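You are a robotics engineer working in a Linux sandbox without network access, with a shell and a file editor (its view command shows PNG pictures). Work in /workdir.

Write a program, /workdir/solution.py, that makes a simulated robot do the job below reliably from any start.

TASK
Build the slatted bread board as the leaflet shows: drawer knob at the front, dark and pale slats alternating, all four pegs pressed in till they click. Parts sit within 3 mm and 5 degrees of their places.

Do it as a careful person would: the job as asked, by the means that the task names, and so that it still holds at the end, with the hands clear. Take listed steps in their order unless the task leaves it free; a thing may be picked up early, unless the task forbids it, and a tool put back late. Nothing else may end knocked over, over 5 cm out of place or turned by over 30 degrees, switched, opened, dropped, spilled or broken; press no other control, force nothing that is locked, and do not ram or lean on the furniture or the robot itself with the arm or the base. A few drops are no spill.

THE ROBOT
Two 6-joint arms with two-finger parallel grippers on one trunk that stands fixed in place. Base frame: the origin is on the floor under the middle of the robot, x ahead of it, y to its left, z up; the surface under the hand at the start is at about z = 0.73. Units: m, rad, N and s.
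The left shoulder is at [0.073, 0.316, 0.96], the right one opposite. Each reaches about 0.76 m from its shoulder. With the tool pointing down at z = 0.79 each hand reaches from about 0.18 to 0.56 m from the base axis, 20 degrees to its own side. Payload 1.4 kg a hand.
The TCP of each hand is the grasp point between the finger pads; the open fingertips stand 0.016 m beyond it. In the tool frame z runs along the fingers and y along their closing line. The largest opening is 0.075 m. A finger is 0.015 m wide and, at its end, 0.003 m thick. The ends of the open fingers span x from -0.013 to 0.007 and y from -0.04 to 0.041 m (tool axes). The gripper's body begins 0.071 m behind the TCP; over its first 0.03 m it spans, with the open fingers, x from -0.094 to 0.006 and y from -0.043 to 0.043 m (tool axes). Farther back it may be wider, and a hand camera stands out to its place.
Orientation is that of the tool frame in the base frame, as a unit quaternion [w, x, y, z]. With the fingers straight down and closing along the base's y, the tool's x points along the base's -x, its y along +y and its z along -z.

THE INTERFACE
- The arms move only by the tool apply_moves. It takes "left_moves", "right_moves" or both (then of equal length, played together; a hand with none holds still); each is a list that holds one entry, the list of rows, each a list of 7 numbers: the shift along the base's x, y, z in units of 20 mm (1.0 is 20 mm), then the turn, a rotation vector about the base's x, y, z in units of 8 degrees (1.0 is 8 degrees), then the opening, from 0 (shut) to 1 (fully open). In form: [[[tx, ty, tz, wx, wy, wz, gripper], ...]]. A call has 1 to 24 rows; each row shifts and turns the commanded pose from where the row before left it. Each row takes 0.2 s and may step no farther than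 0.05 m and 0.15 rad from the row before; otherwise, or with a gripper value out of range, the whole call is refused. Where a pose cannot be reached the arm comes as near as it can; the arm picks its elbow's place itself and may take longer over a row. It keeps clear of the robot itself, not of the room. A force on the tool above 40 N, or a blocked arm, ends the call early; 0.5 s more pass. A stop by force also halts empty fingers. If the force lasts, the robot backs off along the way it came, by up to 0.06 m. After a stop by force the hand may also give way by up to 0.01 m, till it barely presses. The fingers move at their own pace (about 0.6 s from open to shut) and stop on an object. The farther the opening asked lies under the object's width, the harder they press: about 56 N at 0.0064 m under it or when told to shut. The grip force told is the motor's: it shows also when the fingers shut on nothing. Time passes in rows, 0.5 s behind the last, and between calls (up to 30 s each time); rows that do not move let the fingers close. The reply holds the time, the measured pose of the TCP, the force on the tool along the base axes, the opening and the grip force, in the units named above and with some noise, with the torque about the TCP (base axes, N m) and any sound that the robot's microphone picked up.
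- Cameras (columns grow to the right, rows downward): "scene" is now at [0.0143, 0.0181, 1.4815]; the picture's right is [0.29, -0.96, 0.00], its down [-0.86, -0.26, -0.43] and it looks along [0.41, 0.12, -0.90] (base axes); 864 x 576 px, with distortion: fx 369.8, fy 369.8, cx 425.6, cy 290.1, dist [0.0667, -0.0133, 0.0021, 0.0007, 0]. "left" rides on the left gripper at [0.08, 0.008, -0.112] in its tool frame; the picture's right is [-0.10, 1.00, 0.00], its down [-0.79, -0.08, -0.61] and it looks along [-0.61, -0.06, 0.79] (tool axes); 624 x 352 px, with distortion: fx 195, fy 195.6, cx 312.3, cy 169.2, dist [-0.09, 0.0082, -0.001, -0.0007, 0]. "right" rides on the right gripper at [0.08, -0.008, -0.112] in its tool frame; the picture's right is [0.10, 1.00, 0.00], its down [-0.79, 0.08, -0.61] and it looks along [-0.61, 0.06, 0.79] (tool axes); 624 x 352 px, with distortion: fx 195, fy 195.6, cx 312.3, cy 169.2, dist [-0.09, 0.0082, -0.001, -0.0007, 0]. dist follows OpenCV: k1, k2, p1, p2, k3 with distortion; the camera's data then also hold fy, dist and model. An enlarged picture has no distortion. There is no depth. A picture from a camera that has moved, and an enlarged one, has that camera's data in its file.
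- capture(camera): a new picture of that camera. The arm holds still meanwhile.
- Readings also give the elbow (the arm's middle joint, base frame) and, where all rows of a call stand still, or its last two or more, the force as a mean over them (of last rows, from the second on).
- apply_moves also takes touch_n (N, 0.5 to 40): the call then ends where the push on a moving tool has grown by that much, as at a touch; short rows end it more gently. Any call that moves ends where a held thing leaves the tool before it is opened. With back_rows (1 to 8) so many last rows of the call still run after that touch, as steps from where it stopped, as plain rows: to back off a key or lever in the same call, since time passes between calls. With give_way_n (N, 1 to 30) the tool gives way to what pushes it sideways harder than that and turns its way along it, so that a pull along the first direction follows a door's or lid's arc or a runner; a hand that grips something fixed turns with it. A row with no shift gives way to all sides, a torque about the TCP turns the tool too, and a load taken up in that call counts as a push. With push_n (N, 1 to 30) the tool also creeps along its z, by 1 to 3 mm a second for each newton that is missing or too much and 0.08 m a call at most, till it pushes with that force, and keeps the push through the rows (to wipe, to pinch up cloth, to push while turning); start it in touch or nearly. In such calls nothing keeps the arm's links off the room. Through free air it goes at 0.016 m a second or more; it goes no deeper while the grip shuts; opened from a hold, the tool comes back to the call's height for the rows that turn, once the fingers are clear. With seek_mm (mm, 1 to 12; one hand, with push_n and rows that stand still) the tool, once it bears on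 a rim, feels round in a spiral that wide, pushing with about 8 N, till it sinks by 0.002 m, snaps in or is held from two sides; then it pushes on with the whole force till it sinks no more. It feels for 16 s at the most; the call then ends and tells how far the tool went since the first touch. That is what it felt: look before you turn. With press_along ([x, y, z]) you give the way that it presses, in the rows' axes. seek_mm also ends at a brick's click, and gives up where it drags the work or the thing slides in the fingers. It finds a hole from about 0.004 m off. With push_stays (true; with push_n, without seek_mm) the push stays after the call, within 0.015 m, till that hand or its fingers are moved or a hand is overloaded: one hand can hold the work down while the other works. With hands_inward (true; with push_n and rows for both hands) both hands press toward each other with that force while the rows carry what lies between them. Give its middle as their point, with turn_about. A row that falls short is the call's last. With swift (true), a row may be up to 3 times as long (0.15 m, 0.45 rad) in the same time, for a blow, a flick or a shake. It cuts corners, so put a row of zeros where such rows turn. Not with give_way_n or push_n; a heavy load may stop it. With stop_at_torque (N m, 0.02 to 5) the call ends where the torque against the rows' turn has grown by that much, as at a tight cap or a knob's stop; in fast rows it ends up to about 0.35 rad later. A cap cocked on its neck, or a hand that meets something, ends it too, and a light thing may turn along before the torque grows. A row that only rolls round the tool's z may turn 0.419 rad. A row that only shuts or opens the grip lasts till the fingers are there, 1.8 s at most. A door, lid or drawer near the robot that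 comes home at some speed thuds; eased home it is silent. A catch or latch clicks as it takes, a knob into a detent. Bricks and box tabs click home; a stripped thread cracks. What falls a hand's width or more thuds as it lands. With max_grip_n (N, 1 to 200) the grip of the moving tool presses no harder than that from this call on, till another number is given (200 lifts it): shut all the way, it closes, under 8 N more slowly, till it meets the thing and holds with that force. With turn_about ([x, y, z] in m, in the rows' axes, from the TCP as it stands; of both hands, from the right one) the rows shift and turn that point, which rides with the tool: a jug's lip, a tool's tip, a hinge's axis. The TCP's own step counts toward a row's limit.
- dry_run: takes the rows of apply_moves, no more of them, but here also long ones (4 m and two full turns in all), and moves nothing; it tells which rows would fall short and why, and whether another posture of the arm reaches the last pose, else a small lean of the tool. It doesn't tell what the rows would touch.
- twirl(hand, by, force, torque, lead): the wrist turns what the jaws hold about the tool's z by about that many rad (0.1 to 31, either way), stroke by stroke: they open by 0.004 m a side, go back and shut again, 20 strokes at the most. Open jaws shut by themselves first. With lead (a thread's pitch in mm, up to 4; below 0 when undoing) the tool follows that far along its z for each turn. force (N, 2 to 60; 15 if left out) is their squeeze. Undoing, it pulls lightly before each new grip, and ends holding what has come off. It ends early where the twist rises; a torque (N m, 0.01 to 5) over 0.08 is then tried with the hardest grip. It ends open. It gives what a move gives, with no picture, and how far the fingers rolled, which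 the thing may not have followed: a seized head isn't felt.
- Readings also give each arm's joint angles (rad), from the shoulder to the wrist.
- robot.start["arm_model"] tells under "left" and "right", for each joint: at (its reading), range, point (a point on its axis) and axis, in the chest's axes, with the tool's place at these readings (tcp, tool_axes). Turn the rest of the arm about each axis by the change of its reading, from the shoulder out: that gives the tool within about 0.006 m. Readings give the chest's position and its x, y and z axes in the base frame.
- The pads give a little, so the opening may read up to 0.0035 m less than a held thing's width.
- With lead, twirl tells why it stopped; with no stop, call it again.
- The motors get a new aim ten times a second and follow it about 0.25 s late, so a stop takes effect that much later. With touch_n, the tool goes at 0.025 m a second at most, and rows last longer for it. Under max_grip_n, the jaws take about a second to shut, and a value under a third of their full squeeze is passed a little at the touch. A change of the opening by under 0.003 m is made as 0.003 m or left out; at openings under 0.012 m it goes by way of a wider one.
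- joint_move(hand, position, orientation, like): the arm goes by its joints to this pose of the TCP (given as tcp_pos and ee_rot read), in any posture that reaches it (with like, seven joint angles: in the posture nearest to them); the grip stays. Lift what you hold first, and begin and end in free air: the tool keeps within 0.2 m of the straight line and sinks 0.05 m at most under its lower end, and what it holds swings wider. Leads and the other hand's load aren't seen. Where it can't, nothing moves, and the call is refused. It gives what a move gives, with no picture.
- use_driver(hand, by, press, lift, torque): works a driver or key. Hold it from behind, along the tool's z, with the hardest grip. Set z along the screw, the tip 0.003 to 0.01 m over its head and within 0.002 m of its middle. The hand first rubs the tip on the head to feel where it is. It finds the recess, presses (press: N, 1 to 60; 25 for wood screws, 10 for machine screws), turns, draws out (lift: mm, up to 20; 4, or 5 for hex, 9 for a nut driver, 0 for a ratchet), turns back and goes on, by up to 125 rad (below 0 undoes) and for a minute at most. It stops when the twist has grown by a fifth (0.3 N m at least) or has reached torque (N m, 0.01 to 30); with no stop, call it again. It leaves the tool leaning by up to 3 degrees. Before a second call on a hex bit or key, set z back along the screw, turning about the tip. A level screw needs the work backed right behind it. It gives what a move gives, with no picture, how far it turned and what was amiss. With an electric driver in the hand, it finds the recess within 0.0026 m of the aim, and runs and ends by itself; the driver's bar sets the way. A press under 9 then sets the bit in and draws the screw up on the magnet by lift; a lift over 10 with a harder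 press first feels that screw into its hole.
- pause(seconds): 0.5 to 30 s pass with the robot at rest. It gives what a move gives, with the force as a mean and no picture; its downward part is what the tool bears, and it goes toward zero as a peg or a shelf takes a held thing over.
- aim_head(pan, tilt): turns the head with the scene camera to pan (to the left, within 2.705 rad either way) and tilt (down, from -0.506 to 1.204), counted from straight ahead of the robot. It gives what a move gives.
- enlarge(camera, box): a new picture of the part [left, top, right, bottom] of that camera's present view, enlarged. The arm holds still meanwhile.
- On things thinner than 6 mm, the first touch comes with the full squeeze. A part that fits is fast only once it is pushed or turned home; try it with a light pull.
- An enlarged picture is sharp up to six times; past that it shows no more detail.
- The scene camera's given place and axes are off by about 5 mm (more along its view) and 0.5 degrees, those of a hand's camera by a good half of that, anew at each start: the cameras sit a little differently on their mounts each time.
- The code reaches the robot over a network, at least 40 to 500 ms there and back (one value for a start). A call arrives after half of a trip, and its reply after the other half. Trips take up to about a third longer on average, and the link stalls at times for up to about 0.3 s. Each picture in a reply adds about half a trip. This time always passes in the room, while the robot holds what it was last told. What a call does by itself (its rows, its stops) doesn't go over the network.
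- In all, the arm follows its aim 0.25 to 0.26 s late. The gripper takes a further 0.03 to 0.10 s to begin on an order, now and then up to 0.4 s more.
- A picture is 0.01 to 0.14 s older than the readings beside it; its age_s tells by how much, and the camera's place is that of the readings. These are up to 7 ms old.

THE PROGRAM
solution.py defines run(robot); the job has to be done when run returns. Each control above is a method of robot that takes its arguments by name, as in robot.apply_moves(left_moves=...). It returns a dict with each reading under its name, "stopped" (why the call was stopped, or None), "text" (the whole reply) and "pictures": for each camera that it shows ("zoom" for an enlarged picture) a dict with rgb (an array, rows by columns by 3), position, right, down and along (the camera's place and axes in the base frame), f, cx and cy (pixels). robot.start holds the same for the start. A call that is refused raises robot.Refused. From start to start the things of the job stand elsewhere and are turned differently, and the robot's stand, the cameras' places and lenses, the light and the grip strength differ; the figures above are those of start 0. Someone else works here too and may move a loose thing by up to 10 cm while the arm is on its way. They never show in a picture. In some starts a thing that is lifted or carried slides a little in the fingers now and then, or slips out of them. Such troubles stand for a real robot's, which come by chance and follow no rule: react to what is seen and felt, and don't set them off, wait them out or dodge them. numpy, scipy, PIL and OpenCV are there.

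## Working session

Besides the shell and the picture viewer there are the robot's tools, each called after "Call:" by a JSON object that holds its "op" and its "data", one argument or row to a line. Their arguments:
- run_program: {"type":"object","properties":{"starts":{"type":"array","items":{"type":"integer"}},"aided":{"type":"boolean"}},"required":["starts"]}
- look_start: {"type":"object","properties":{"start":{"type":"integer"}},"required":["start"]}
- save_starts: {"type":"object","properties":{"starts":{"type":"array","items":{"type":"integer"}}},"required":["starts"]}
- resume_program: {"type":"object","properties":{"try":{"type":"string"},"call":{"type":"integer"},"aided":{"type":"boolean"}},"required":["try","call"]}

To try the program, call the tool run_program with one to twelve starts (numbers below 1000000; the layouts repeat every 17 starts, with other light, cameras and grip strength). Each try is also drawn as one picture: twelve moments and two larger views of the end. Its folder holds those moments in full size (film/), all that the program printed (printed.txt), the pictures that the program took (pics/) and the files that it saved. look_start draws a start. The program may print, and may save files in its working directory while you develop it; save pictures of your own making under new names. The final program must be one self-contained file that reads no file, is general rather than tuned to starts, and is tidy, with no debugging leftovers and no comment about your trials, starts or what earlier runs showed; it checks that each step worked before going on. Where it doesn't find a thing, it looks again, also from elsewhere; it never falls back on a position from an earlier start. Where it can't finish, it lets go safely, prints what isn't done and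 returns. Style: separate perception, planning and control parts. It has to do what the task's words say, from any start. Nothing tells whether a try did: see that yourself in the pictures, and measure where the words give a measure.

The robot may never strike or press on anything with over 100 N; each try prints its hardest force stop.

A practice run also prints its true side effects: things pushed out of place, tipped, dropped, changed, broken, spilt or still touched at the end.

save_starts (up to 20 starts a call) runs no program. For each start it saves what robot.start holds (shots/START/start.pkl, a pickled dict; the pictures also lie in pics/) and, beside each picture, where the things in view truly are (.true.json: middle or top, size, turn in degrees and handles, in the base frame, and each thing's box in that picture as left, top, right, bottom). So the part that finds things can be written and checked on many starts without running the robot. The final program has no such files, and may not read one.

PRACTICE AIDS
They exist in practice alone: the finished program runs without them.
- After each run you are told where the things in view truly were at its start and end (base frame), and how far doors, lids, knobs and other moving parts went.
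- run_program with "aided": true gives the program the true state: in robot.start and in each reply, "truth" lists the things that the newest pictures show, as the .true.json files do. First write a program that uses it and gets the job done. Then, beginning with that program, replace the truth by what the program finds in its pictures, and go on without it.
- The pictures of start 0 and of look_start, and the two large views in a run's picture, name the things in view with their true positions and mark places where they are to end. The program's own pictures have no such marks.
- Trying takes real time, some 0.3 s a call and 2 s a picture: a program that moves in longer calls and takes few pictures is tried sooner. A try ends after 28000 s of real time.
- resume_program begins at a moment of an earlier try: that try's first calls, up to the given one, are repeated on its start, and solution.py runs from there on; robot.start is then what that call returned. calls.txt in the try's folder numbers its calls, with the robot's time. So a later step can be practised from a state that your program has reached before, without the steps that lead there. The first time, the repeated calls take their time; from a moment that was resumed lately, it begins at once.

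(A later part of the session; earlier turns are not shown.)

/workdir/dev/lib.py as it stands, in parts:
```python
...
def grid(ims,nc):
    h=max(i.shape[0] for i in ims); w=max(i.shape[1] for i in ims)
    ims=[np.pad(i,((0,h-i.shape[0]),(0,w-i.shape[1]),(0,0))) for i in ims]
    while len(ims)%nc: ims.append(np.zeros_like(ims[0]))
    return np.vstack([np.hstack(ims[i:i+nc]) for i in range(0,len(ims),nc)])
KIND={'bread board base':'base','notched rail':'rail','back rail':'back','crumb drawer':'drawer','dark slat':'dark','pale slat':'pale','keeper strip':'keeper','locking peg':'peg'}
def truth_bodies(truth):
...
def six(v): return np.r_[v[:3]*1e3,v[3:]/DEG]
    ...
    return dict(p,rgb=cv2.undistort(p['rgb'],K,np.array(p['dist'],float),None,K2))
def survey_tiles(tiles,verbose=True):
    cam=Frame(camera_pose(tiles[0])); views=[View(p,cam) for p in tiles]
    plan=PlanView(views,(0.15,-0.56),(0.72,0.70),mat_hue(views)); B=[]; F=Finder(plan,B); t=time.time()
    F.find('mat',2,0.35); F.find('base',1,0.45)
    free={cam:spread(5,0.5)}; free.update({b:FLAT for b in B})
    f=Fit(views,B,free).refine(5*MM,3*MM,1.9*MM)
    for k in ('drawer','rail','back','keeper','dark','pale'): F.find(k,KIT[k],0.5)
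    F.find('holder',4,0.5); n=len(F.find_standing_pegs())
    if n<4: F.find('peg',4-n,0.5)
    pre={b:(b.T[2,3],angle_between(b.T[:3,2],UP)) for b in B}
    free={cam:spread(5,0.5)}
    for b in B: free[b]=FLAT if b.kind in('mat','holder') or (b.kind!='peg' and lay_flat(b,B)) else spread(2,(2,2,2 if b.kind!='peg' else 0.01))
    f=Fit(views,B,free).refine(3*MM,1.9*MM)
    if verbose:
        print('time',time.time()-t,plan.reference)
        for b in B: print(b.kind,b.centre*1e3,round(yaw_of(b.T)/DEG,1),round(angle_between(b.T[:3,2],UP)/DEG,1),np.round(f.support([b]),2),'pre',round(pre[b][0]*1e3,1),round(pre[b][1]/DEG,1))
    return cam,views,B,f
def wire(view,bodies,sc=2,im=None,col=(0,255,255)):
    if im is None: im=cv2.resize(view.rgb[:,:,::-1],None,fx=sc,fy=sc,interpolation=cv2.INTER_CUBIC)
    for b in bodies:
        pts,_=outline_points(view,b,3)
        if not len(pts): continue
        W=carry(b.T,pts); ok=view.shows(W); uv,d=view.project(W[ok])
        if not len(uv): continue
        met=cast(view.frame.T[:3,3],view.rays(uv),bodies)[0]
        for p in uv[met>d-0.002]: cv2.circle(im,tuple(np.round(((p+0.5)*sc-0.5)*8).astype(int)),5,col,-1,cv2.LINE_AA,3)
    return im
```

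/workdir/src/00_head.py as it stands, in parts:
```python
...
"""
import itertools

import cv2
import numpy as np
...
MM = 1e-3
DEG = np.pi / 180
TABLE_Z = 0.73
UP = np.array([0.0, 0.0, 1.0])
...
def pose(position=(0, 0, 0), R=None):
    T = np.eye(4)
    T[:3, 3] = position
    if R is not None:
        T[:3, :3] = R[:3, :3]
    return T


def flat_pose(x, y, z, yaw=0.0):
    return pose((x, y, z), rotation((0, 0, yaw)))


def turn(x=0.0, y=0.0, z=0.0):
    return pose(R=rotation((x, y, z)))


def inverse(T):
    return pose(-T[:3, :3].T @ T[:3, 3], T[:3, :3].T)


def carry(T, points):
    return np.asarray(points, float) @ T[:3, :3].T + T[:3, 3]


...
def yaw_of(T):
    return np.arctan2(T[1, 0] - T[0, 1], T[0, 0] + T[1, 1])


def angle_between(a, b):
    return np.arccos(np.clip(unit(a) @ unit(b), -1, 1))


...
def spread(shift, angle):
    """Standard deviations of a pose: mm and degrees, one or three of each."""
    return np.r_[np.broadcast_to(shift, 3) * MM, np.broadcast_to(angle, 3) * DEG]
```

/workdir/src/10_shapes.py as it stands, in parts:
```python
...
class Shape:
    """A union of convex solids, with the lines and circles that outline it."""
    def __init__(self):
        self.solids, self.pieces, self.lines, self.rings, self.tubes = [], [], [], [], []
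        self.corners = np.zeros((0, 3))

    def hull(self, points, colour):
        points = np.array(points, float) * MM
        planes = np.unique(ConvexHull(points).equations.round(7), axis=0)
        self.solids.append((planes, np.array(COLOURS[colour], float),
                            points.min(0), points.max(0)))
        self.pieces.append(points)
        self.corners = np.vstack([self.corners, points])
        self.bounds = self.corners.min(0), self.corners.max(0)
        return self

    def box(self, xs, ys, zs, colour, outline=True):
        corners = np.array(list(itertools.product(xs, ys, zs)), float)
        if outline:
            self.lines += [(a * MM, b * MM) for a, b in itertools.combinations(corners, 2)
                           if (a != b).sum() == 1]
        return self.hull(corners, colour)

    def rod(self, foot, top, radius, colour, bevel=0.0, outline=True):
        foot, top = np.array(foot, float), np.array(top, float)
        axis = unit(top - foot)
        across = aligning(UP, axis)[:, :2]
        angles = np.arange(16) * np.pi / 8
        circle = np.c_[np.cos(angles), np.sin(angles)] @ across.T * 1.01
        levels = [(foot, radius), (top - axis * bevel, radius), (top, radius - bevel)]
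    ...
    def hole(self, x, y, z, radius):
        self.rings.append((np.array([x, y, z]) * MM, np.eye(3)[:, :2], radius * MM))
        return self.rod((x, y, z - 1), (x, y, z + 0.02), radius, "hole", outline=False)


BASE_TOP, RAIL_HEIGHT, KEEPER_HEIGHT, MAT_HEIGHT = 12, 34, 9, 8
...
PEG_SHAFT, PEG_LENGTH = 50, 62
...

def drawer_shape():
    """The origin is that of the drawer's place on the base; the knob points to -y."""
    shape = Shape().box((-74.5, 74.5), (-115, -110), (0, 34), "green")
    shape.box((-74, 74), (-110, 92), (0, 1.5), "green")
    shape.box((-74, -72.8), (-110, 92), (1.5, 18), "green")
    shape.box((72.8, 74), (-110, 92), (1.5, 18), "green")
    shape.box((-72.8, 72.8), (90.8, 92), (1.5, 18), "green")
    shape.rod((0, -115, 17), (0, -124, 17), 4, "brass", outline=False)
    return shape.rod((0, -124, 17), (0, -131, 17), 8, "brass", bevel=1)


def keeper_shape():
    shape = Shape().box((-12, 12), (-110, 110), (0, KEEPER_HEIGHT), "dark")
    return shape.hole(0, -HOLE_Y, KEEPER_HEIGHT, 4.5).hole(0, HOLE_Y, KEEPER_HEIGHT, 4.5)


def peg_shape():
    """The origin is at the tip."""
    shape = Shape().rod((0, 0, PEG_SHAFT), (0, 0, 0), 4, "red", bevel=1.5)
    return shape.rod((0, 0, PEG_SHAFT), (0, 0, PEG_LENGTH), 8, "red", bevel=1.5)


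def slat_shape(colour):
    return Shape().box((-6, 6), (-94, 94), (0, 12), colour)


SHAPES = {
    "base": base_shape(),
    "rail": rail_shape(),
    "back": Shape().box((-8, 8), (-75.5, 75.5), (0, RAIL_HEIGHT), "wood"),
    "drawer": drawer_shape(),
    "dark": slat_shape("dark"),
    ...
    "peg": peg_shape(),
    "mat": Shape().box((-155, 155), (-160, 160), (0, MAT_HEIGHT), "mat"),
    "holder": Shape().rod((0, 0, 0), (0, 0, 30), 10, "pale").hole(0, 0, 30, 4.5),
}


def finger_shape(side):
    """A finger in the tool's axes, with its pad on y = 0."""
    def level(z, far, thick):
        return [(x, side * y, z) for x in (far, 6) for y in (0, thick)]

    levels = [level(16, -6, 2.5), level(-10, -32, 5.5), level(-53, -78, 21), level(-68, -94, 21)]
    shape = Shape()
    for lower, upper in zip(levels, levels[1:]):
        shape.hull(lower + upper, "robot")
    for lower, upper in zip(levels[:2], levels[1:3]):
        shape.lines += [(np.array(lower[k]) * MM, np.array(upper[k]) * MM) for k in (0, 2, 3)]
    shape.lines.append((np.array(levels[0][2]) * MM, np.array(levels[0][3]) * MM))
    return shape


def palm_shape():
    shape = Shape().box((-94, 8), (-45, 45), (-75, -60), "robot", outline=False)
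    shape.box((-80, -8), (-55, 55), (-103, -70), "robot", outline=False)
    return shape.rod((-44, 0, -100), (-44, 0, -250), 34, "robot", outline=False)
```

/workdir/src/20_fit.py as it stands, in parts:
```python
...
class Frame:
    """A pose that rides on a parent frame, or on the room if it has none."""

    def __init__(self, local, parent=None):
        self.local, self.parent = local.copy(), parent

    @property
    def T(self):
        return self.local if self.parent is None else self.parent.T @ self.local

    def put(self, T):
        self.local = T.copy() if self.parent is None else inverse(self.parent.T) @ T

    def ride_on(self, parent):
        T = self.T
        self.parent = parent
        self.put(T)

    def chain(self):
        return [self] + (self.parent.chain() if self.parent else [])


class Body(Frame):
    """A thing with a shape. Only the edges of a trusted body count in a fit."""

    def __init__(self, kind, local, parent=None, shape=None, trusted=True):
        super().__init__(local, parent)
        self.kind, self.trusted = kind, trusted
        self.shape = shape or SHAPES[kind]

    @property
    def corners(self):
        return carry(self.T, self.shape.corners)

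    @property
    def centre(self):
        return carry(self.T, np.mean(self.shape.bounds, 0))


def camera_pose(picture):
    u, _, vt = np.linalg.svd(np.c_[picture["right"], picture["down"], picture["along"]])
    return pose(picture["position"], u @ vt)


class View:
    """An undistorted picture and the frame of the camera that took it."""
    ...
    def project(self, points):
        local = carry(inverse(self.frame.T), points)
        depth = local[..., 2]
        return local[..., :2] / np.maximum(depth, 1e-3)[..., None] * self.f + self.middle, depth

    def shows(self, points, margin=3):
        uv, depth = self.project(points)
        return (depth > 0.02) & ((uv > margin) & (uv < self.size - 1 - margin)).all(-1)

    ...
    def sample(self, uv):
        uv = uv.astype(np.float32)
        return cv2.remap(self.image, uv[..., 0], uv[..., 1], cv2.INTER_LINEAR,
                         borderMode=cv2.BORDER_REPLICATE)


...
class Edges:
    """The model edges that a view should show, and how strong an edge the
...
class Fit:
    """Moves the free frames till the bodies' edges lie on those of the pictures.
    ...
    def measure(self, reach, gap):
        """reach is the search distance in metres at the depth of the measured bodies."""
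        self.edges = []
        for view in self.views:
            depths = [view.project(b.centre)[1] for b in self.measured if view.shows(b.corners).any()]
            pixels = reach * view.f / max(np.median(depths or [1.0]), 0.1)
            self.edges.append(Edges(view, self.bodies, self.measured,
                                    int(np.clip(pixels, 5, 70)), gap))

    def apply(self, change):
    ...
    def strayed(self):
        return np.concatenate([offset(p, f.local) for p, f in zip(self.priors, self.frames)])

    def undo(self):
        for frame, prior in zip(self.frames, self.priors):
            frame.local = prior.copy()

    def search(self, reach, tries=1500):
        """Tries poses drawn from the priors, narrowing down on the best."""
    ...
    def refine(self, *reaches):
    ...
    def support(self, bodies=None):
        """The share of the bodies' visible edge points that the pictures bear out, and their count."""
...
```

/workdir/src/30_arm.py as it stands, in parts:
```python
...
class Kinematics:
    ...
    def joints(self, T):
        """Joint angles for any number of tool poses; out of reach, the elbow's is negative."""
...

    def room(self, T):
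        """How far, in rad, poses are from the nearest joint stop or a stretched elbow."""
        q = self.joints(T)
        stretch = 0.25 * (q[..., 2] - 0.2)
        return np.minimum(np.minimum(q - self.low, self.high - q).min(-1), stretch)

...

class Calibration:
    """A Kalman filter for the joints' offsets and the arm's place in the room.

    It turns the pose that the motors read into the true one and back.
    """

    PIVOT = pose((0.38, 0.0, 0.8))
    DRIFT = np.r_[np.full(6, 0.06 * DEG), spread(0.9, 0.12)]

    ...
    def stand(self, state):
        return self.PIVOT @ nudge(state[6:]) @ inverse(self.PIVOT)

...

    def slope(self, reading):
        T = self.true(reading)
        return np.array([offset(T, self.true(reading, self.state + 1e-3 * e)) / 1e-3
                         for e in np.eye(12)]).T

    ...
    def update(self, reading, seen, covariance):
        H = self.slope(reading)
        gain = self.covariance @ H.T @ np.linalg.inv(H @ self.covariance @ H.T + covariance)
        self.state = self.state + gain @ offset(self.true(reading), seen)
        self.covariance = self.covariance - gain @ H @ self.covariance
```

View /workdir/tmp/a.png

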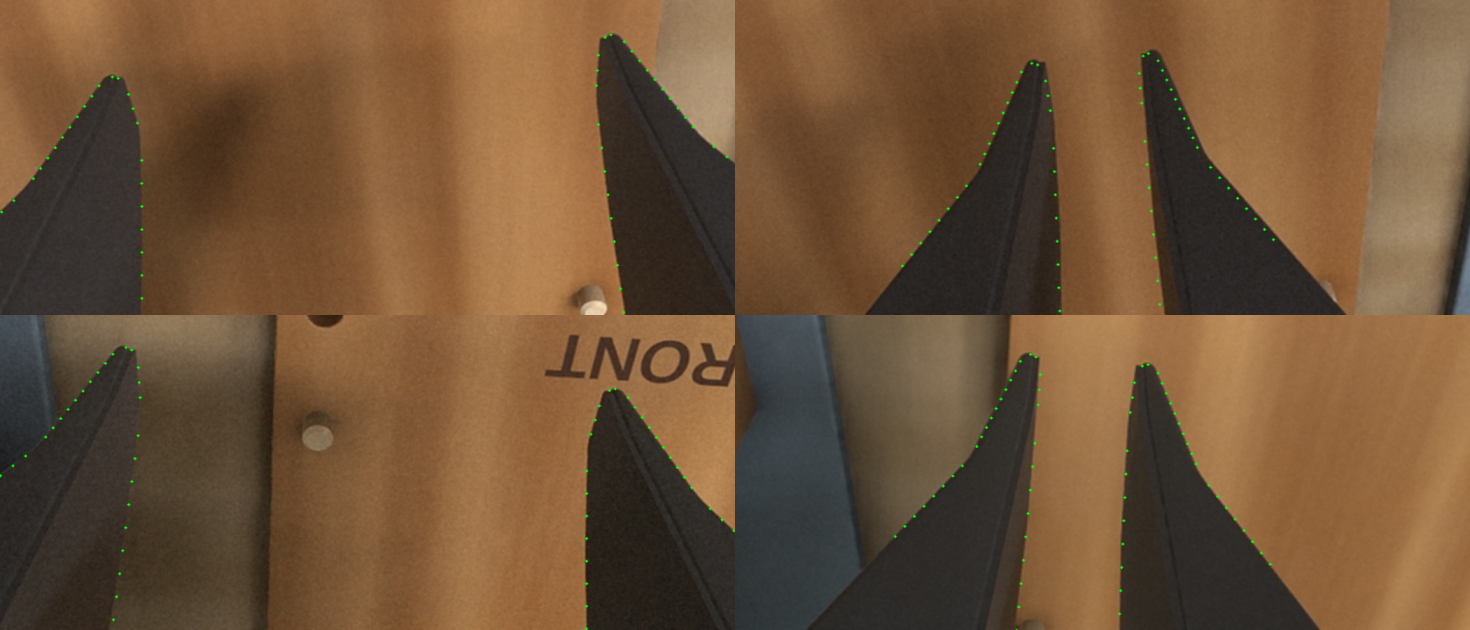

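```bash
cd /workdir; python3 - <<'EOF'
p='src/10_shapes.py'; s=open(p).read()
s=s.replace('''        self.corners = np.zeros((0, 3))

''','''        self.corners, self.blocks = np.zeros((0, 3)), np.zeros((0, 2, 3))

''')
s=s.replace('''        self.bounds = self.corners.min(0), self.corners.max(0)
        return self
''','''        self.bounds = self.corners.min(0), self.corners.max(0)
        self.blocks = np.vstack([self.blocks, [[points.min(0), points.max(0)]]])
        return self

    def skin(self, step):
        """Points about step apart all over the surface."""
        points = []
        for piece in self.pieces:
            for a, b, c in piece[ConvexHull(piece).simplices]:
                n = int(np.linalg.norm([b - a, c - a, c - b], axis=1).max() / step * 1.5) + 1
                i, j = np.nonzero(np.add.outer(np.arange(n + 1), np.arange(n + 1)) <= n)
                points.append(a + np.outer(i, b - a) / n + np.outer(j, c - a) / n)
        points = np.vstack(points)
        first = np.unique(np.rint(points / step), axis=0, return_index=True)[1]
        return np.vstack([points[first]] + [p for p in self.pieces if len(p) <= 8])
''')
a=s.index("def drawer_shape"); b=s.index("def keeper_shape")
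s=s[:a]+'''def drawer_shape():
    """The origin is that of the drawer's place on the base; the knob points to -y."""
    shape = Shape().box((-74.5, 74.5), (-115, -110), (0, 34), "green")
    shape.box((-72, 72), (-110, 90), (0, 1.5), "green", outline=False)
    for xs, ys in (((-74, -72.8), (-110, 92)), ((72.8, 74), (-110, 92)), ((-74, 74), (90.8, 92))):
        shape.box(xs, ys, (1.5, 18), "green", outline=False)
    rim = np.array([(-74, -110, 18), (-74, 92, 18), (74, 92, 18), (74, -110, 18)]) * MM
    shape.lines += list(zip(rim, rim[1:]))
    shape.rod((0, -115, 17), (0, -123, 17), 3.5, "brass", outline=False)
    return shape.rod((0, -123, 17), (0, -131, 17), 8, "brass", bevel=3)


'''+s[b:]
s=s.replace('''def slat_shape''','''def holder_shape(with_peg=False):
    shape = peg_shape() if with_peg else Shape()
    return shape.rod((0, 0, 0), (0, 0, 30), 10, "pale").hole(0, 0, 30, 4.5)


def slat_shape''')
s=s.replace('''    "holder": Shape().rod((0, 0, 0), (0, 0, 30), 10, "pale").hole(0, 0, 30, 4.5),
''','''    "holder": holder_shape(),
    "full holder": holder_shape(with_peg=True),
''')
s=s.replace('"mat": Shape().box((-155, 155), (-160, 160), (0, MAT_HEIGHT), "mat")','"mat": Shape().box((-160, 160), (-155, 155), (0, MAT_HEIGHT), "mat")')
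a=s.index("def finger_shape"); b=s.index("def palm_shape")
s=s[:a]+'''def finger_shape(side):
    """A finger in the tool's axes, with its pad on y = 0."""
    def level(z, far, thick):
        return np.array([(x, side * y, z) for x in (far, 6.5) for y in (0, thick)], float)

    levels = [level(15.5, -5.3, 2.5), level(-11.5, -28.7, 7.6), level(-53, -72, 24.5),
              level(-68, -94, 24.5)]
    shape = Shape()
    for lower, upper in zip(levels, levels[1:]):
        shape.hull(np.vstack([lower, upper]), "robot")
    tip, knee, shin = (points * MM for points in levels[:3])
    shape.lines = [(tip[0], knee[0]), (tip[0], tip[2]), (tip[2], tip[3]), (tip[3], knee[3]),
                   (knee[3], shin[3])]
    return shape


'''+s[b:]
s=s.rstrip()+'''


FINGERS = {side: finger_shape(side) for side in (-1, 1)}
PALM = palm_shape()
CAMERA_ARM = Shape().box((0, 106), (-22, 22), (-135, -98), "robot")


'''
open(p,'w').write(s)
p='src/30_arm.py'; s=open(p).read()
a=s.index("    def room(self, T):"); b=s.index("class Calibration")
s=s[:a].rstrip()+"\n\n\n"+s[b:]
s=s.replace('''    def slope(self, reading):''','''    def room(self, true):
        """How far, in rad, true poses are from the nearest joint stop or a stretched elbow."""
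        kinematics = self.kinematics
        q = kinematics.joints(inverse(self.stand(self.state)) @ true) - self.state[:6]
        to_stops = np.minimum(q - kinematics.low, kinematics.high - q).min(-1)
        return np.minimum(to_stops, 0.3 * (q[..., 2] - 0.25))

    def slope(self, reading):''')
open(p,'w').write(s)
EOF
cat > src/25_find.py <<'EOF'
# ---------------------------------------------------------------------------
# Perception: finding the parts in the scene camera's pictures
# ---------------------------------------------------------------------------

def hues(rgb):
    """Log brightness, red against blue, and green against both."""
    log = np.log(np.asarray(rgb, np.float32) + 8)
    r, g, b = log[..., 0], log[..., 1], log[..., 2]
    return np.stack([(r + g + b) / 3, r - b, g - (r + b) / 2], -1)


def ramp(x, low, high):
    return np.clip((x - low) / (high - low), 0, 1)


def likeness(colour, hue):
    """How like a material each pixel is; hue is taken relative to the mats' hue."""
    light, red, green = np.moveaxis(hue, -1, 0)
    plain = ramp(np.abs(green - 0.03), 0.17, 0.09)
    return {
        "mat": lambda: ramp(red, 0.25, 0.12) * ramp(light, -0.9, -0.55) * plain,
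        "wood": lambda: ramp(red, 0.7, 0.88) * ramp(light, -0.9, -0.3) * plain,
        "pale": lambda: ramp(np.abs(red - 0.42), 0.22, 0.1) * ramp(light, 0.05, 0.45) * plain,
        "dark": lambda: (ramp(red, 0.28, 0.42) * ramp(light, -0.05, -0.25)
                         * ramp(np.abs(green + 0.1), 0.15, 0.07)),
        "green": lambda: ramp(green, 0.12, 0.2),
        "red": lambda: ramp(green, -0.2, -0.3) * ramp(red, 0.7, 0.95),
    }[colour]()


class PlanView:
    """Pictures of one camera, laid flat onto level planes over the table."""

    CELL = 2 * MM

    def __init__(self, views, low, high):
        self.views, self.low = views, np.array(low, float)
        self.eye = views[0].frame.T[:3, 3]
        xs, ys = (np.arange(a, b, self.CELL) for a, b in zip(low, high))
        self.xy = np.stack(np.meshgrid(xs, ys, indexing="ij"), -1)
        hue = self.hue(TABLE_Z)
        lit = hue[hue[..., 0] > 4.3]
        self.mat_hue = np.median(lit[lit[:, 1] < np.percentile(lit[:, 1], 3) + 0.1], axis=0)

    def hue(self, z):
        points = np.dstack([self.xy, np.full(self.xy.shape[:2], z)])
        rgb = np.zeros(points.shape, np.float32)
        for view in self.views:
            rgb = np.where(view.shows(points, 0)[..., None], view.sample(view.project(points)[0]), rgb)
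        return hues(rgb)

    def map(self, colour, z, known):
        """Likeness to a colour on the plane at z, without what the known bodies explain."""
        mask = np.zeros(self.xy.shape[:2], np.uint8)
        for body in known:
            for corners in body.shape.pieces:
                rays = carry(body.T, corners) - self.eye
                flat = self.eye[:2] + rays[:, :2] * (z - self.eye[2]) / np.minimum(rays[:, 2:], -0.05)
                cells = np.rint((flat - self.low) / self.CELL).astype(np.int32)[:, ::-1]
                cv2.fillConvexPoly(mask, cv2.convexHull(cells.copy()), 1)
        free = cv2.dilate(mask, np.ones((3, 3))) == 0
        return (likeness(colour, self.hue(z) - self.mat_hue) * free).astype(np.float32)

    def matches(self, picture, inside, size, yaws, count):
        """The best places (x, y, yaw) of a figure; inside(x, y, margin) draws it in mm."""
        steps = np.arange(-size, size + 1, self.CELL / MM)
        x, y = np.meshgrid(steps, steps, indexing="ij")
        best, best_yaw = np.full(picture.shape, -1.0), np.zeros(picture.shape)
        for yaw in yaws:
            u, v = x * np.cos(yaw) + y * np.sin(yaw), y * np.cos(yaw) - x * np.sin(yaw)
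            core, rim = inside(u, v, 0), inside(u, v, 9) & ~inside(u, v, 2)
            kernel = (core / core.sum() - 0.8 * rim / rim.sum()).astype(np.float32)
            score = cv2.filter2D(picture, -1, kernel, borderType=cv2.BORDER_CONSTANT)
            best_yaw[score > best] = yaw
            best = np.maximum(best, score)
        found = []
        for _ in range(count):
            cell = np.unravel_index(best.argmax(), best.shape)
            if best[cell] < 0.15:
                break
            middle, yaw = self.xy[cell], best_yaw[cell]
            found.append((*middle, yaw))
            dx, dy = np.moveaxis((self.xy - middle) / MM, -1, 0)
            best[inside(dx * np.cos(yaw) + dy * np.sin(yaw),
                        dy * np.cos(yaw) - dx * np.sin(yaw), 3)] = -1
        return found


def rectangle(half_x, half_y, middle_y=0):
    return lambda x, y, m: (np.abs(x) <= half_x + m) & (np.abs(y - middle_y) <= half_y + m)


def disc(radius):
    return lambda x, y, m: np.hypot(x, y) <= radius + m


def peg_figure(x, y, margin):
    """A lying peg, seen about its middle, with the head toward +y."""
    return rectangle(4, 31)(x, y, margin) | rectangle(8, 6, 25)(x, y, margin)


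def lying_peg(x, y, z, yaw):
    """The pose of a peg that lies on its head's rim and its tip, given its middle."""
    return (flat_pose(x, y, z + 6.3 * MM, yaw) @ turn(x=-85.3 * DEG)
            @ pose((0, 0, -PEG_LENGTH / 2 * MM)))


Figure = namedtuple("Figure", "colour inside middle height yaws quarters")
ANY_YAW = range(0, 180, 3)
FIGURES = {
    "mat": Figure("mat", rectangle(160, 155), 0, MAT_HEIGHT, range(-30, 31, 3), (0,)),
    "base": Figure("wood", rectangle(100, 110), 0, BASE_TOP, ANY_YAW, (0, 1, 2, 3)),
    "drawer": Figure("green", rectangle(74, 103), -11, 16, ANY_YAW, (0, 2)),
    "rail": Figure("wood", rectangle(12, 110), 0, 28, ANY_YAW, (0, 2)),
    "back": Figure("wood", rectangle(8, 75), 0, 26, ANY_YAW, (0,)),
    "keeper": Figure("dark", rectangle(12, 110), 0, 7, ANY_YAW, (0,)),
    "dark": Figure("dark", rectangle(6, 94), 0, 9, ANY_YAW, (0,)),
    "pale": Figure("pale", rectangle(6, 94), 0, 12, ANY_YAW, (0,)),
    "full holder": Figure("red", disc(9), 0, 54, (0,), (0,)),
    "holder": Figure("pale", disc(10), 0, 28, (0,), (0,)),
    "peg": Figure("red", peg_figure, 0, 6, range(0, 360, 10), (0, 2)),
}
KIT = {"base": 1, "drawer": 1, "rail": 2, "back": 1, "keeper": 2, "dark": 4, "pale": 3, "peg": 4}
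RACKED, RACK_Z = ("keeper", "dark", "pale"), TABLE_Z + 16 * MM


def leeway(body, shift, angle):
    """The spread of a body's pose if it may only slide and turn on what it rests on."""
    if body.kind == "peg" and abs(body.T[2, 2]) < 0.5:
        return spread((shift, 0.2, shift), (0.3, 3 * angle, 0.01))
    round_one = body.kind in ("peg", "holder", "full holder")
    return spread((shift, shift, 0.05), (0.02, 0.02, 0.01 if round_one else angle))


def footprint_has(body, xy, margin=0.0):
    low, high = body.shape.bounds
    local = (np.asarray(xy)[..., :2] - body.T[:2, 3]) @ body.T[:2, :2]
    return ((local > low[:2] - margin) & (local < high[:2] + margin)).all(-1)


def ground_z(bodies, xy):
    """The height of the table, mat or base at a place."""
    tops = [b.corners[:8, 2].max() for b in bodies
            if b.kind in ("mat", "base") and footprint_has(b, xy)]
    return max(tops + [TABLE_Z])


class Finder:
    """Proposes poses from colour and keeps those that the edges bear out."""

    def __init__(self, plan, bodies):
        self.plan, self.bodies = plan, bodies

    def find(self, kind, count, least=0.55):
        """Adds up to count more bodies of a kind; gives the new ones."""
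        if count <= 0:
            return []
        figure = FIGURES[kind]
        explained = [b for b in self.bodies if b.kind not in ("mat", "robot")
                     and (b.kind != "base" or figure.colour == "wood")]
        plane = TABLE_Z + (figure.height + (0 if kind in ("mat", "base") else MAT_HEIGHT)) * MM
        picture = self.plan.map(figure.colour, plane, explained)
        size = int(np.linalg.norm(np.ptp(SHAPES[kind].corners, axis=0)) / MM / 4) * 2 + 14
        yaws, found = np.array(figure.yaws) * DEG, []
        for x, y, yaw in self.plan.matches(picture, figure.inside, size, yaws, 2 * count + 3):
            trials = [Body(kind, T) for T in self.guesses(kind, plane, x, y, yaw)]
            shares = [self.settle(body) for body in trials]
            body, share = trials[np.argmax(shares)], max(shares)
            if 0.3 < share < 0.8 and kind in KIT and kind != "base":
                share = self.try_tilted(body, share)
            if share > least and not self.clashes(body):
                self.bodies.append(body)
                found.append(body)
            if len(found) == count:
                break
        return found

    def guesses(self, kind, plane, x, y, yaw):
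        figure, eye = FIGURES[kind], self.plan.eye
        levels = [TABLE_Z if kind in ("mat", "base") else ground_z(self.bodies, (x, y))]
        if kind in RACKED and abs(levels[0] - TABLE_Z - MAT_HEIGHT * MM) < MM:
            levels.append(RACK_Z)
        for z, quarter in itertools.product(levels, figure.quarters):
            xy = eye[:2] + ((x, y) - eye[:2]) * (z + figure.height * MM - eye[2]) / (plane - eye[2])
            heading = yaw + quarter * np.pi / 2
            yield (lying_peg(*xy, z, heading) if kind == "peg"
                   else flat_pose(*xy, z, heading) @ pose((0, -figure.middle * MM, 0)))

    def fit(self, body, freedom):
        return Fit(self.plan.views, self.bodies + [body], {body: freedom}, [body])

    def settle(self, body):
        """Fits a body from a rough pose; gives the share of its edges that is borne out."""
        fit = self.fit(body, leeway(body, 5, 2)).search(14 * MM, 600)
        share, count = fit.refine(5 * MM, 3 * MM, 1.9 * MM).support()
        return share if count > 15 else 0.0

    def try_tilted(self, body, share):
        """A part may rest with one end on something."""
        fit = self.fit(body, spread(4, (2.5, 2.5, 0.01) if body.kind == "peg" else (2.5, 1.5, 2)))
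        tilted = fit.refine(6 * MM, 4 * MM, 3 * MM, 1.9 * MM).support()[0]
        if tilted < share + 0.12:
            fit.undo()
            return share
        return tilted

    def clashes(self, body):
        """Whether a body's axis runs inside another one, so that it is a double."""
        low, high = body.shape.bounds
        along = np.eye(3)[np.argmax(high - low)] * (high - low).max()
        axis = carry(body.T, (low + high) / 2 + np.linspace(-0.4, 0.4, 9)[:, None] * along)
        for other in self.bodies:
            if other.kind not in ("mat", "base", "robot", "drawer") or other.kind == body.kind:
                local, (a, b) = carry(inverse(other.T), axis), other.shape.bounds
                if ((local > a) & (local < b)).all(1).sum() > 4:
                    return True
        return False

    def count(self, kind):
        return sum(b.kind == kind for b in self.bodies)

    def find_kit(self):
        """Looks for every part that isn't known."""
        for kind in list(KIT)[1:-1]:
            self.find(kind, KIT[kind] - self.count(kind))
        if self.count("peg") < KIT["peg"]:
            self.bodies[:] = [b for b in self.bodies if b.kind != "holder" or self.has_peg(b)]
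            for full in self.find("full holder", KIT["peg"] - self.count("peg"), 0.6):
                self.bodies.remove(full)
                self.bodies += [Body("holder", full.T), Body("peg", full.T)]
            self.find("holder", KIT["peg"] - self.count("holder"))
            self.find("peg", KIT["peg"] - self.count("peg"))

    def has_peg(self, holder):
        return any(b.kind == "peg" and np.linalg.norm(b.T[:3, 3] - holder.T[:3, 3]) < 5 * MM
                   for b in self.bodies)


EOF
python3 - <<'EOF'
p='/workdir/src/00_head.py'; s=open(p).read()
s=s.replace("import itertools\n","import itertools\nfrom collections import namedtuple\n")
open(p,'w').write(s)
p='/workdir/src/20_fit.py'; s=open(p).read()
s=s.replace('''            depths = [view.project(b.centre)[1] for b in self.measured if view.shows(b.corners).any()]
            pixels = reach * view.f / max(np.median(depths or [1.0]), 0.1)
            self.edges.append(Edges(view, self.bodies, self.measured,
                                    int(np.clip(pixels, 5, 70)), gap))
''','''            shown = [b for b in self.measured if view.shows(b.probes).any()]
            if shown:
                depth = max(np.median([view.project(b.centre)[1] for b in shown]), 0.1)
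                pixels = int(np.clip(reach * view.f / depth, 5, 70))
                self.edges.append(Edges(view, self.bodies, shown, pixels, gap))
''')
s=s.replace('''    @property
    def centre(self):''','''    @property
    def probes(self):
        """A coarse grid of points through the body."""
        low, high = self.shape.bounds
        return carry(self.T, low + (high - low) * PROBE_GRID)

    @property
    def centre(self):''')
s=s.replace('''class Body(Frame):''','''PROBE_GRID = np.array(list(itertools.product((0, 0.5, 1), np.linspace(0, 1, 7), (0, 1))))


class Body(Frame):''')
open(p,'w').write(s)
p='/workdir/dev/lib.py'; s=open(p).read()
a=s.index("def survey_tiles"); b=s.index("def wire")
s=s[:a]+'''def survey_tiles(tiles,verbose=True):
    cam=Frame(camera_pose(tiles[0])); views=[View(p,cam) for p in tiles]
    area=(0.15,-0.56),(0.72,0.70); B=[]; F=Finder(PlanView(views,*area),B); t=time.time()
    F.find('mat',2,0.35); F.find('base',1,0.45)
    free={cam:spread(5,0.5)}; free.update({b:leeway(b,5,2) for b in B})
    f=Fit(views,B,free).refine(5*MM,3*MM,1.9*MM)
    F.plan=PlanView(views,*area); F.find_kit()
    free={cam:spread(5,0.5)}; free.update({b:leeway(b,5,2) for b in B})
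    f=Fit(views,B,free).refine(3*MM,1.9*MM)
    if verbose:
        print('time',time.time()-t,F.plan.mat_hue,six(f.strayed()[:6]))
        for b in B: print(b.kind,b.centre*1e3,round(yaw_of(b.T)/DEG,1),round(angle_between(b.T[:3,2],UP)/DEG,1),np.round(f.support([b]),2))
    return cam,views,B,f
def compare(B,truth):
    out=[]
    for t in truth:
        c=[b for b in B if b.kind==KIND[t['name']]]
        if not c: out.append((t['name'],None)); continue
        b=min(c,key=lambda b:np.linalg.norm(b.centre-t['centre'])); out.append((t['name'],(b.centre-t['centre'])*1e3))
    return out
'''+s[b:]
open(p,'w').write(s)
EOF
cd dev; cat > t6.py <<'EOF'
from lib import *
for s in sys.argv[1:]:
    L=pickle.load(open(f'/workdir/runs/005_start{s}/log.pkl','rb'))
    cam,views,B,f=survey_tiles([r['pictures']['zoom'] for t,r in L if t=='tile'],s==sys.argv[-1])
    print(s,{k:sum(b.kind==k for b in B) for k in SHAPES})
    print(*[f'{n[:6]}{None if e is None else e.round(0)}' for n,e in compare(B,L[0][1]['truth'])])
EOF
python3 t6.py 13 11 10 4
```

```text
13 {'base': 1, 'rail': 2, 'back': 1, 'drawer': 1, 'dark': 4, 'pale': 3, 'keeper': 2, 'peg': 4, 'mat': 2, 'holder': 4, 'full holder': 0}
bread [2. 4. 0.] notche[ 7.  2. -8.] notche[ 7.  3. -8.] back r[1. 4. 0.] crumb [ 6.  4. -8.] dark s[ 5.  6. -8.] pale s[ 1.  3. -0.] dark s[ 5.  6. -8.] pale s[ 1.  2. -0.] dark s[ 6.  6. -8.] pale s[ 7.  8. -8.] dark s[ 7.  8. -8.] keeper[ 13.   1. -15.] keeper[ 13.   1. -15.] lockin[1. 2. 0.] lockin[1. 2. 0.]
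11 {'base': 1, 'rail': 2, 'back': 1, 'drawer': 1, 'dark': 4, 'pale': 3, 'keeper': 2, 'peg': 4, 'mat': 1, 'holder': 4, 'full holder': 0}
bread [-2.  1.  0.] notche[-1.  1. -8.] notche[-1.  1. -8.] back r[-0. -0.  0.] crumb [-17.   3.  -5.] dark s[ 3.  4. -8.] pale s[ 4.  3. -8.] dark s[ 3.  4. -8.] pale s[ 3.  3. -8.] dark s[ 4.  4. -8.] pale s[ 5.  3. -8.] dark s[ 5.  4. -8.] keeper[  4.  -2. -15.] keeper[  4.  -2. -15.] lockin[-2.  0.  0.] lockin[-2.  0.  0.]
10 {'base': 1, 'rail': 2, 'back': 1, 'drawer': 1, 'dark': 4, 'pale': 3, 'keeper': 2, 'peg': 4, 'mat': 2, 'holder': 3, 'full holder': 0}
bread [-5.  3. -0.] notche[-4.  2.  0.] notche[-3.  3.  0.] back r[-10.   3.   0.] crumb [-3.  4.  0.] dark s[-6.  4. -8.] pale s[-5.  5. -8.] dark s[-6.  4. -8.] pale s[-6.  4. -8.] dark s[-5.  5. -8.] pale s[-4.  6. -8.] dark s[-4.  6. -8.] keeper[ 3.  2. -7.] keeper[ 4.  2. -7.] lockin[-7.  1.  0.] lockin[-7.  1.  0.]
time 7.060009479522705 [ 4.8  -0.24  0.02] [ 2.14  0.3  -0.24  0.01 -0.12  0.03]
mat [445.98 445.48 734.  ] -0.2 0.0 [  0.41 416.  ]
mat [ 439.37 -217.31  734.  ] -1.4 0.0 [  0.3 170. ]
base [502.48 187.16 741.01] -89.4 0.0 [  0.76 655.  ]
drawer [ 375.26 -185.19  755.01] -70.2 0.0 [  0.78 212.  ]
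rail [401.09 -47.87 753.78] -91.5 0.6 [  0.82 528.  ]
rail [291.14  92.85 747.02] 4.5 0.0 [  0.87 455.  ]
back [598.81 523.7  755.03] -0.2 0.0 [  0.99 132.  ]
keeper [ 544.58 -113.13  750.51] -1.4 0.0 [  0.91 217.  ]
keeper [ 594.47 -114.41  750.51] -1.4 0.0 [  0.91 208.  ]
dark [436.45 529.65 744.03] -0.1 0.0 [  0.95 177.  ]
dark [519.24 529.33 744.03] -0.2 0.0 [  0.97 193.  ]
dark [353.63 529.65 744.03] -0.1 0.0 [  0.85 157.  ]
dark [312.19 502.49 744.03] -0.0 0.0 [  0.66 167.  ]
pale [482.88 572.93 744.03] 173.0 0.0 [  0.86 155.  ]
pale [560.51 528.73 744.03] -0.2 0.0 [  0.89 201.  ]
pale [394.91 524.87 744.03] -0.2 0.0 [  0.76 172.  ]
holder [399.88 364.03 753.04] 0.0 0.0 [ 0.88 77.  ]
peg [400.27 364.03 769.03] -0.0 0.0 [ 0.95 60.  ]
holder [329.99 364.12 753.04] 0.0 0.0 [ 0.84 80.  ]
peg [330.32 364.26 769.03] -0.0 0.0 [ 0.97 63.  ]
holder [539.77 363.76 753.04] 0.0 0.0 [ 0.88 78.  ]
peg [540.02 363.65 769.03] -0.0 0.0 [ 0.97 60.  ]
holder [469.88 363.86 753.04] 0.0 0.0 [ 0.88 75.  ]
peg [470.14 363.82 769.03] -0.0 0.0 [ 0.93 61.  ]
4 {'base': 1, 'rail': 2, 'back': 1, 'drawer': 1, 'dark': 4, 'pale': 3, 'keeper': 2, 'peg': 4, 'mat': 2, 'holder': 4, 'full holder': 0}
bread [0. 4. 0.] notche[ 2.  6. -6.] notche[ 0.  4. -1.] back r[1. 4. 0.] crumb [-2.  5.  0.] dark s[  4. -18.  -8.] pale s[ 5.  5. -7.] dark s[ 5. 10. -8.] pale s[ 5.  5. -8.] dark s[ 5. 10. -8.] pale s[ 7.  9. -8.] dark s[ 6.  9. -8.] keeper[-1.  4.  1.] keeper[-2.  4.  1.] lockin[0. 4. 0.] lockin[0. 4. 0.]
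```

```bash
cd /workdir/dev; cat > t14.py <<'EOF'
from lib import *
ims=[]
for s in (13,4):
    L=pickle.load(open(f'/workdir/runs/005_start{s}/log.pkl','rb')); tiles=[r['pictures']['zoom'] for t,r in L if t=='tile']
    B=truth_bodies(L[0][1]['truth']); cam=Frame(camera_pose(tiles[0])); V=[View(p,cam) for p in tiles]
    f=Fit(V,B,{cam:spread(5,0.5)}).search(15*MM).refine(5*MM,3*MM)
    X,Y=np.meshgrid(np.arange(0.7,0.2,-0.001),np.arange(0.7,-0.55,-0.001),indexing='ij'); P=np.stack([X,Y,X*0+0.738],-1); o=np.zeros(P.shape)
    for v in V: o=np.where(v.shows(P,0)[...,None],v.sample(v.project(P)[0]),o)
    o=o.astype(np.uint8)[:,:,::-1].copy()
    for k in range(0,1250,50): o[::4,k]=255
    for k in range(0,500,50): o[k,::4]=255
    ims.append(o)
cv2.imwrite('/workdir/tmp/a.png',grid(ims,1))
EOF
python3 t14.py
```

```text
(no output)
```

View /workdir/tmp/a.png

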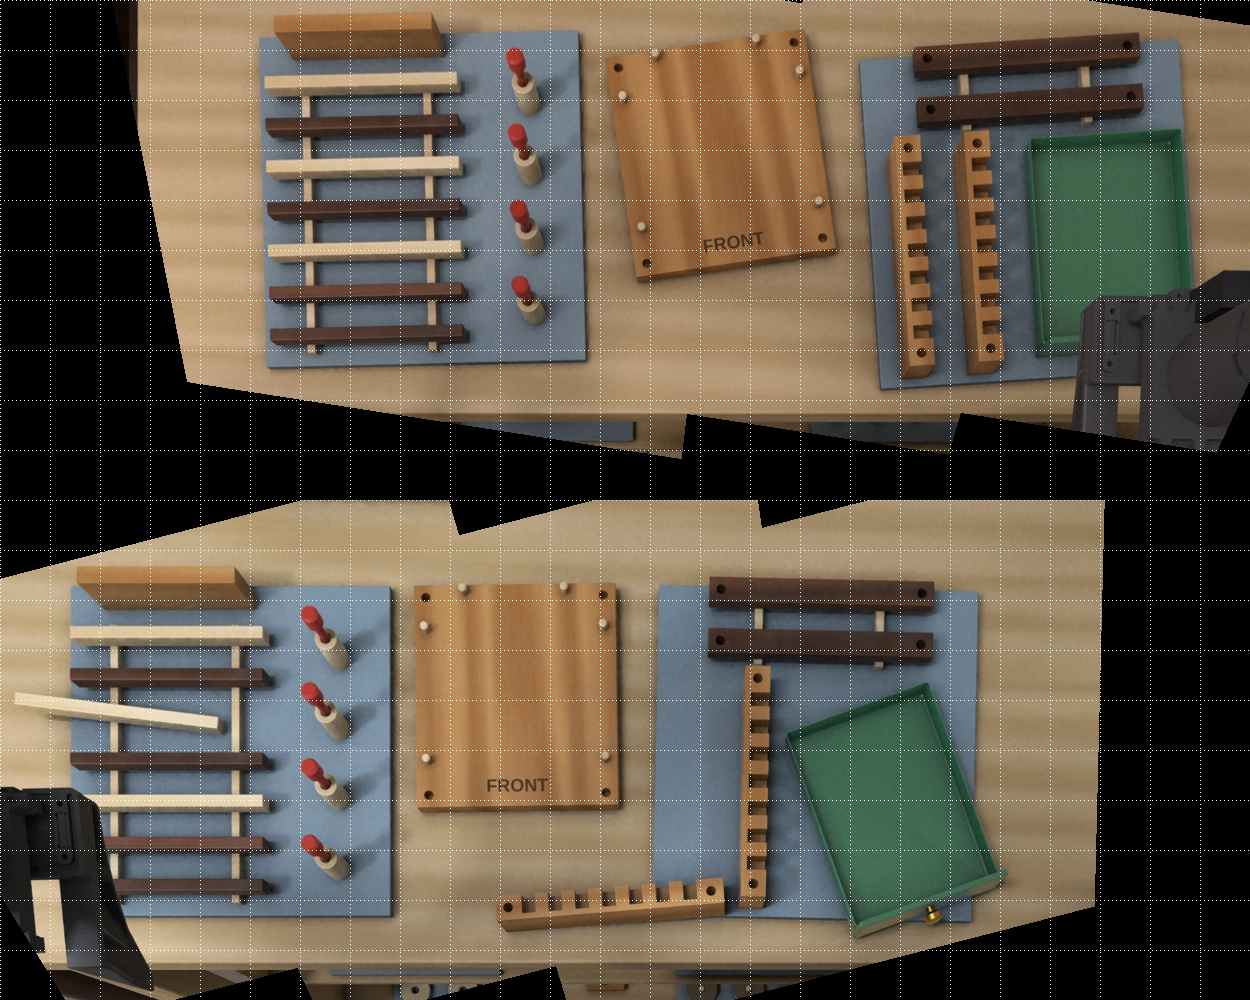

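```bash
cd /workdir; sed -i 's/"mat": Shape().box((-160, 160), (-155, 155)/"mat": Shape().box((-165, 165), (-160, 160)/' src/10_shapes.py; sed -i 's/rectangle(160, 155)/rectangle(165, 160)/' src/25_find.py; python3 - <<'EOF'
p='/workdir/src/25_find.py'; s=open(p).read()
s=s.replace('''            body, share = trials[np.argmax(shares)], max(shares)
''','''            best = np.argmax([s + 0.1 * on_rack(b) for s, b in zip(shares, trials)])
            body, share = trials[best], shares[best]
''')
s=s.replace('''def leeway(body''','''def on_rack(body):
    return body.kind in RACKED and abs(body.T[2, 3] - RACK_Z) < 2 * MM


def leeway(body''')
open(p,'w').write(s)
EOF
cd dev; python3 t6.py 13 11 10 4
```

```text
13 {'base': 1, 'rail': 2, 'back': 1, 'drawer': 1, 'dark': 4, 'pale': 3, 'keeper': 2, 'peg': 4, 'mat': 2, 'holder': 4, 'full holder': 0}
bread [3. 0. 0.] notche[ 4. -1.  0.] notche[ 5. -1.  0.] back r[1. 2. 0.] crumb [ 4. -0.  0.] dark s[ 1. -0. -0.] pale s[ 1.  0. -0.] dark s[ 1. -0. -0.] pale s[ 1. -0. -0.] dark s[ 1.  0. -0.] pale s[ 1.  1. -0.] dark s[ 1.  1. -0.] keeper[ 5. -0.  1.] keeper[4. 0. 1.] lockin[ 1. -0.  0.] lockin[ 1. -0.  0.]
11 {'base': 1, 'rail': 2, 'back': 1, 'drawer': 0, 'dark': 4, 'pale': 3, 'keeper': 2, 'peg': 4, 'mat': 2, 'holder': 4, 'full holder': 0}
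bread [-2. -1.  0.] notche[-4. -1.  0.] notche[-4. -1.  0.] back r[-0. -1.  0.] crumb None dark s[-0.  1. -0.] pale s[-0. -0. -0.] dark s[-0.  1. -0.] pale s[-0.  0. -0.] dark s[-0.  0. -0.] pale s[-0. -1. -0.] dark s[-0. -0. -0.] keeper[-5. -2.  1.] keeper[-5. -2.  1.] lockin[-2.  0.  0.] lockin[-2. -0.  0.]
10 {'base': 1, 'rail': 2, 'back': 1, 'drawer': 1, 'dark': 4, 'pale': 3, 'keeper': 2, 'peg': 4, 'mat': 2, 'holder': 3, 'full holder': 0}
bread [-5.  4. -0.] notche[-4.  2.  0.] notche[-3.  2.  0.] back r[-9.  5.  0.] crumb [-3.  2.  0.] dark s[-9.  3. -0.] pale s[-9.  4. -0.] dark s[-9.  3. -0.] pale s[-9.  3. -0.] dark s[-9.  4. -0.] pale s[-9.  4. -0.] dark s[-9.  4. -0.] keeper[-2.  3.  1.] keeper[-2.  4.  1.] lockin[-7. -0.  0.] lockin[-7.  3.  0.]
time 7.065765142440796 [ 4.8  -0.24  0.02] [ 1.19  0.39  0.18  0.02 -0.07  0.01]
mat [451.66 475.89 733.98] -0.2 0.0 [  0.92 500.  ]
mat [ 446.66 -109.94  733.98] -1.5 0.0 [  0.96 273.  ]
base [503.02 188.36 741.04] -89.4 0.0 [  0.79 666.  ]
drawer [ 375.03 -184.7   755.02] -70.2 0.0 [  0.79 211.  ]
rail [400.43 -47.35 755.03] -91.5 0.0 [  0.97 538.  ]
rail [291.23  93.86 747.02] 4.4 0.0 [  0.9 440. ]
back [600.47 525.71 755.  ] -0.3 0.0 [  1. 131.]
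keeper [ 544.69 -112.61  750.51] -1.6 0.0 [  0.96 217.  ]
keeper [ 594.65 -113.91  750.51] -1.6 0.0 [  0.97 208.  ]
dark [433.09 526.63 752.  ] -0.3 0.0 [  0.94 178.  ]
dark [515.2  526.17 752.  ] -0.3 0.0 [  0.96 194.  ]
dark [350.98 521.77 752.  ] -0.3 0.0 [  0.78 161.  ]
dark [309.81 503.95 752.  ] -0.1 0.0 [  0.65 165.  ]
pale [479.36 569.88 752.  ] 172.9 0.0 [  0.9 155. ]
pale [556.15 525.59 752.  ] -0.3 0.0 [  0.97 201.  ]
pale [391.91 521.3  752.  ] 179.7 0.0 [  0.76 172.  ]
holder [400.66 365.66 753.02] 0.0 0.0 [ 0.86 77.  ]
peg [401.15 365.65 769.01] -0.0 0.0 [ 0.93 61.  ]
holder [330.6  365.81 753.02] 0.0 0.0 [ 0.79 80.  ]
peg [331.04 365.93 769.01] -0.0 0.0 [ 0.95 63.  ]
holder [470.85 365.46 753.02] 0.0 0.0 [ 0.87 76.  ]
peg [471.23 365.35 769.01] -0.0 0.0 [ 0.93 59.  ]
holder [540.89 365.29 753.02] 0.0 0.0 [ 0.85 78.  ]
peg [541.25 365.11 769.01] -0.0 0.0 [ 0.97 58.  ]
4 {'base': 1, 'rail': 2, 'back': 1, 'drawer': 1, 'dark': 4, 'pale': 3, 'keeper': 2, 'peg': 4, 'mat': 2, 'holder': 4, 'full holder': 0}
bread [1. 5. 0.] notche[ 2.  7. -6.] notche[-1.  5.  0.] back r[2. 6. 0.] crumb [-2.  5.  0.] dark s[  2. -16.  -0.] pale s[1. 2. 1.] dark s[ 2.  2. -0.] pale s[ 2.  1. -0.] dark s[ 2.  7. -0.] pale s[ 2.  6. -0.] dark s[ 2.  6. -0.] keeper[-1.  4.  1.] keeper[-1.  4.  1.] lockin[1. 6. 0.] lockin[1. 6. 0.]
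```

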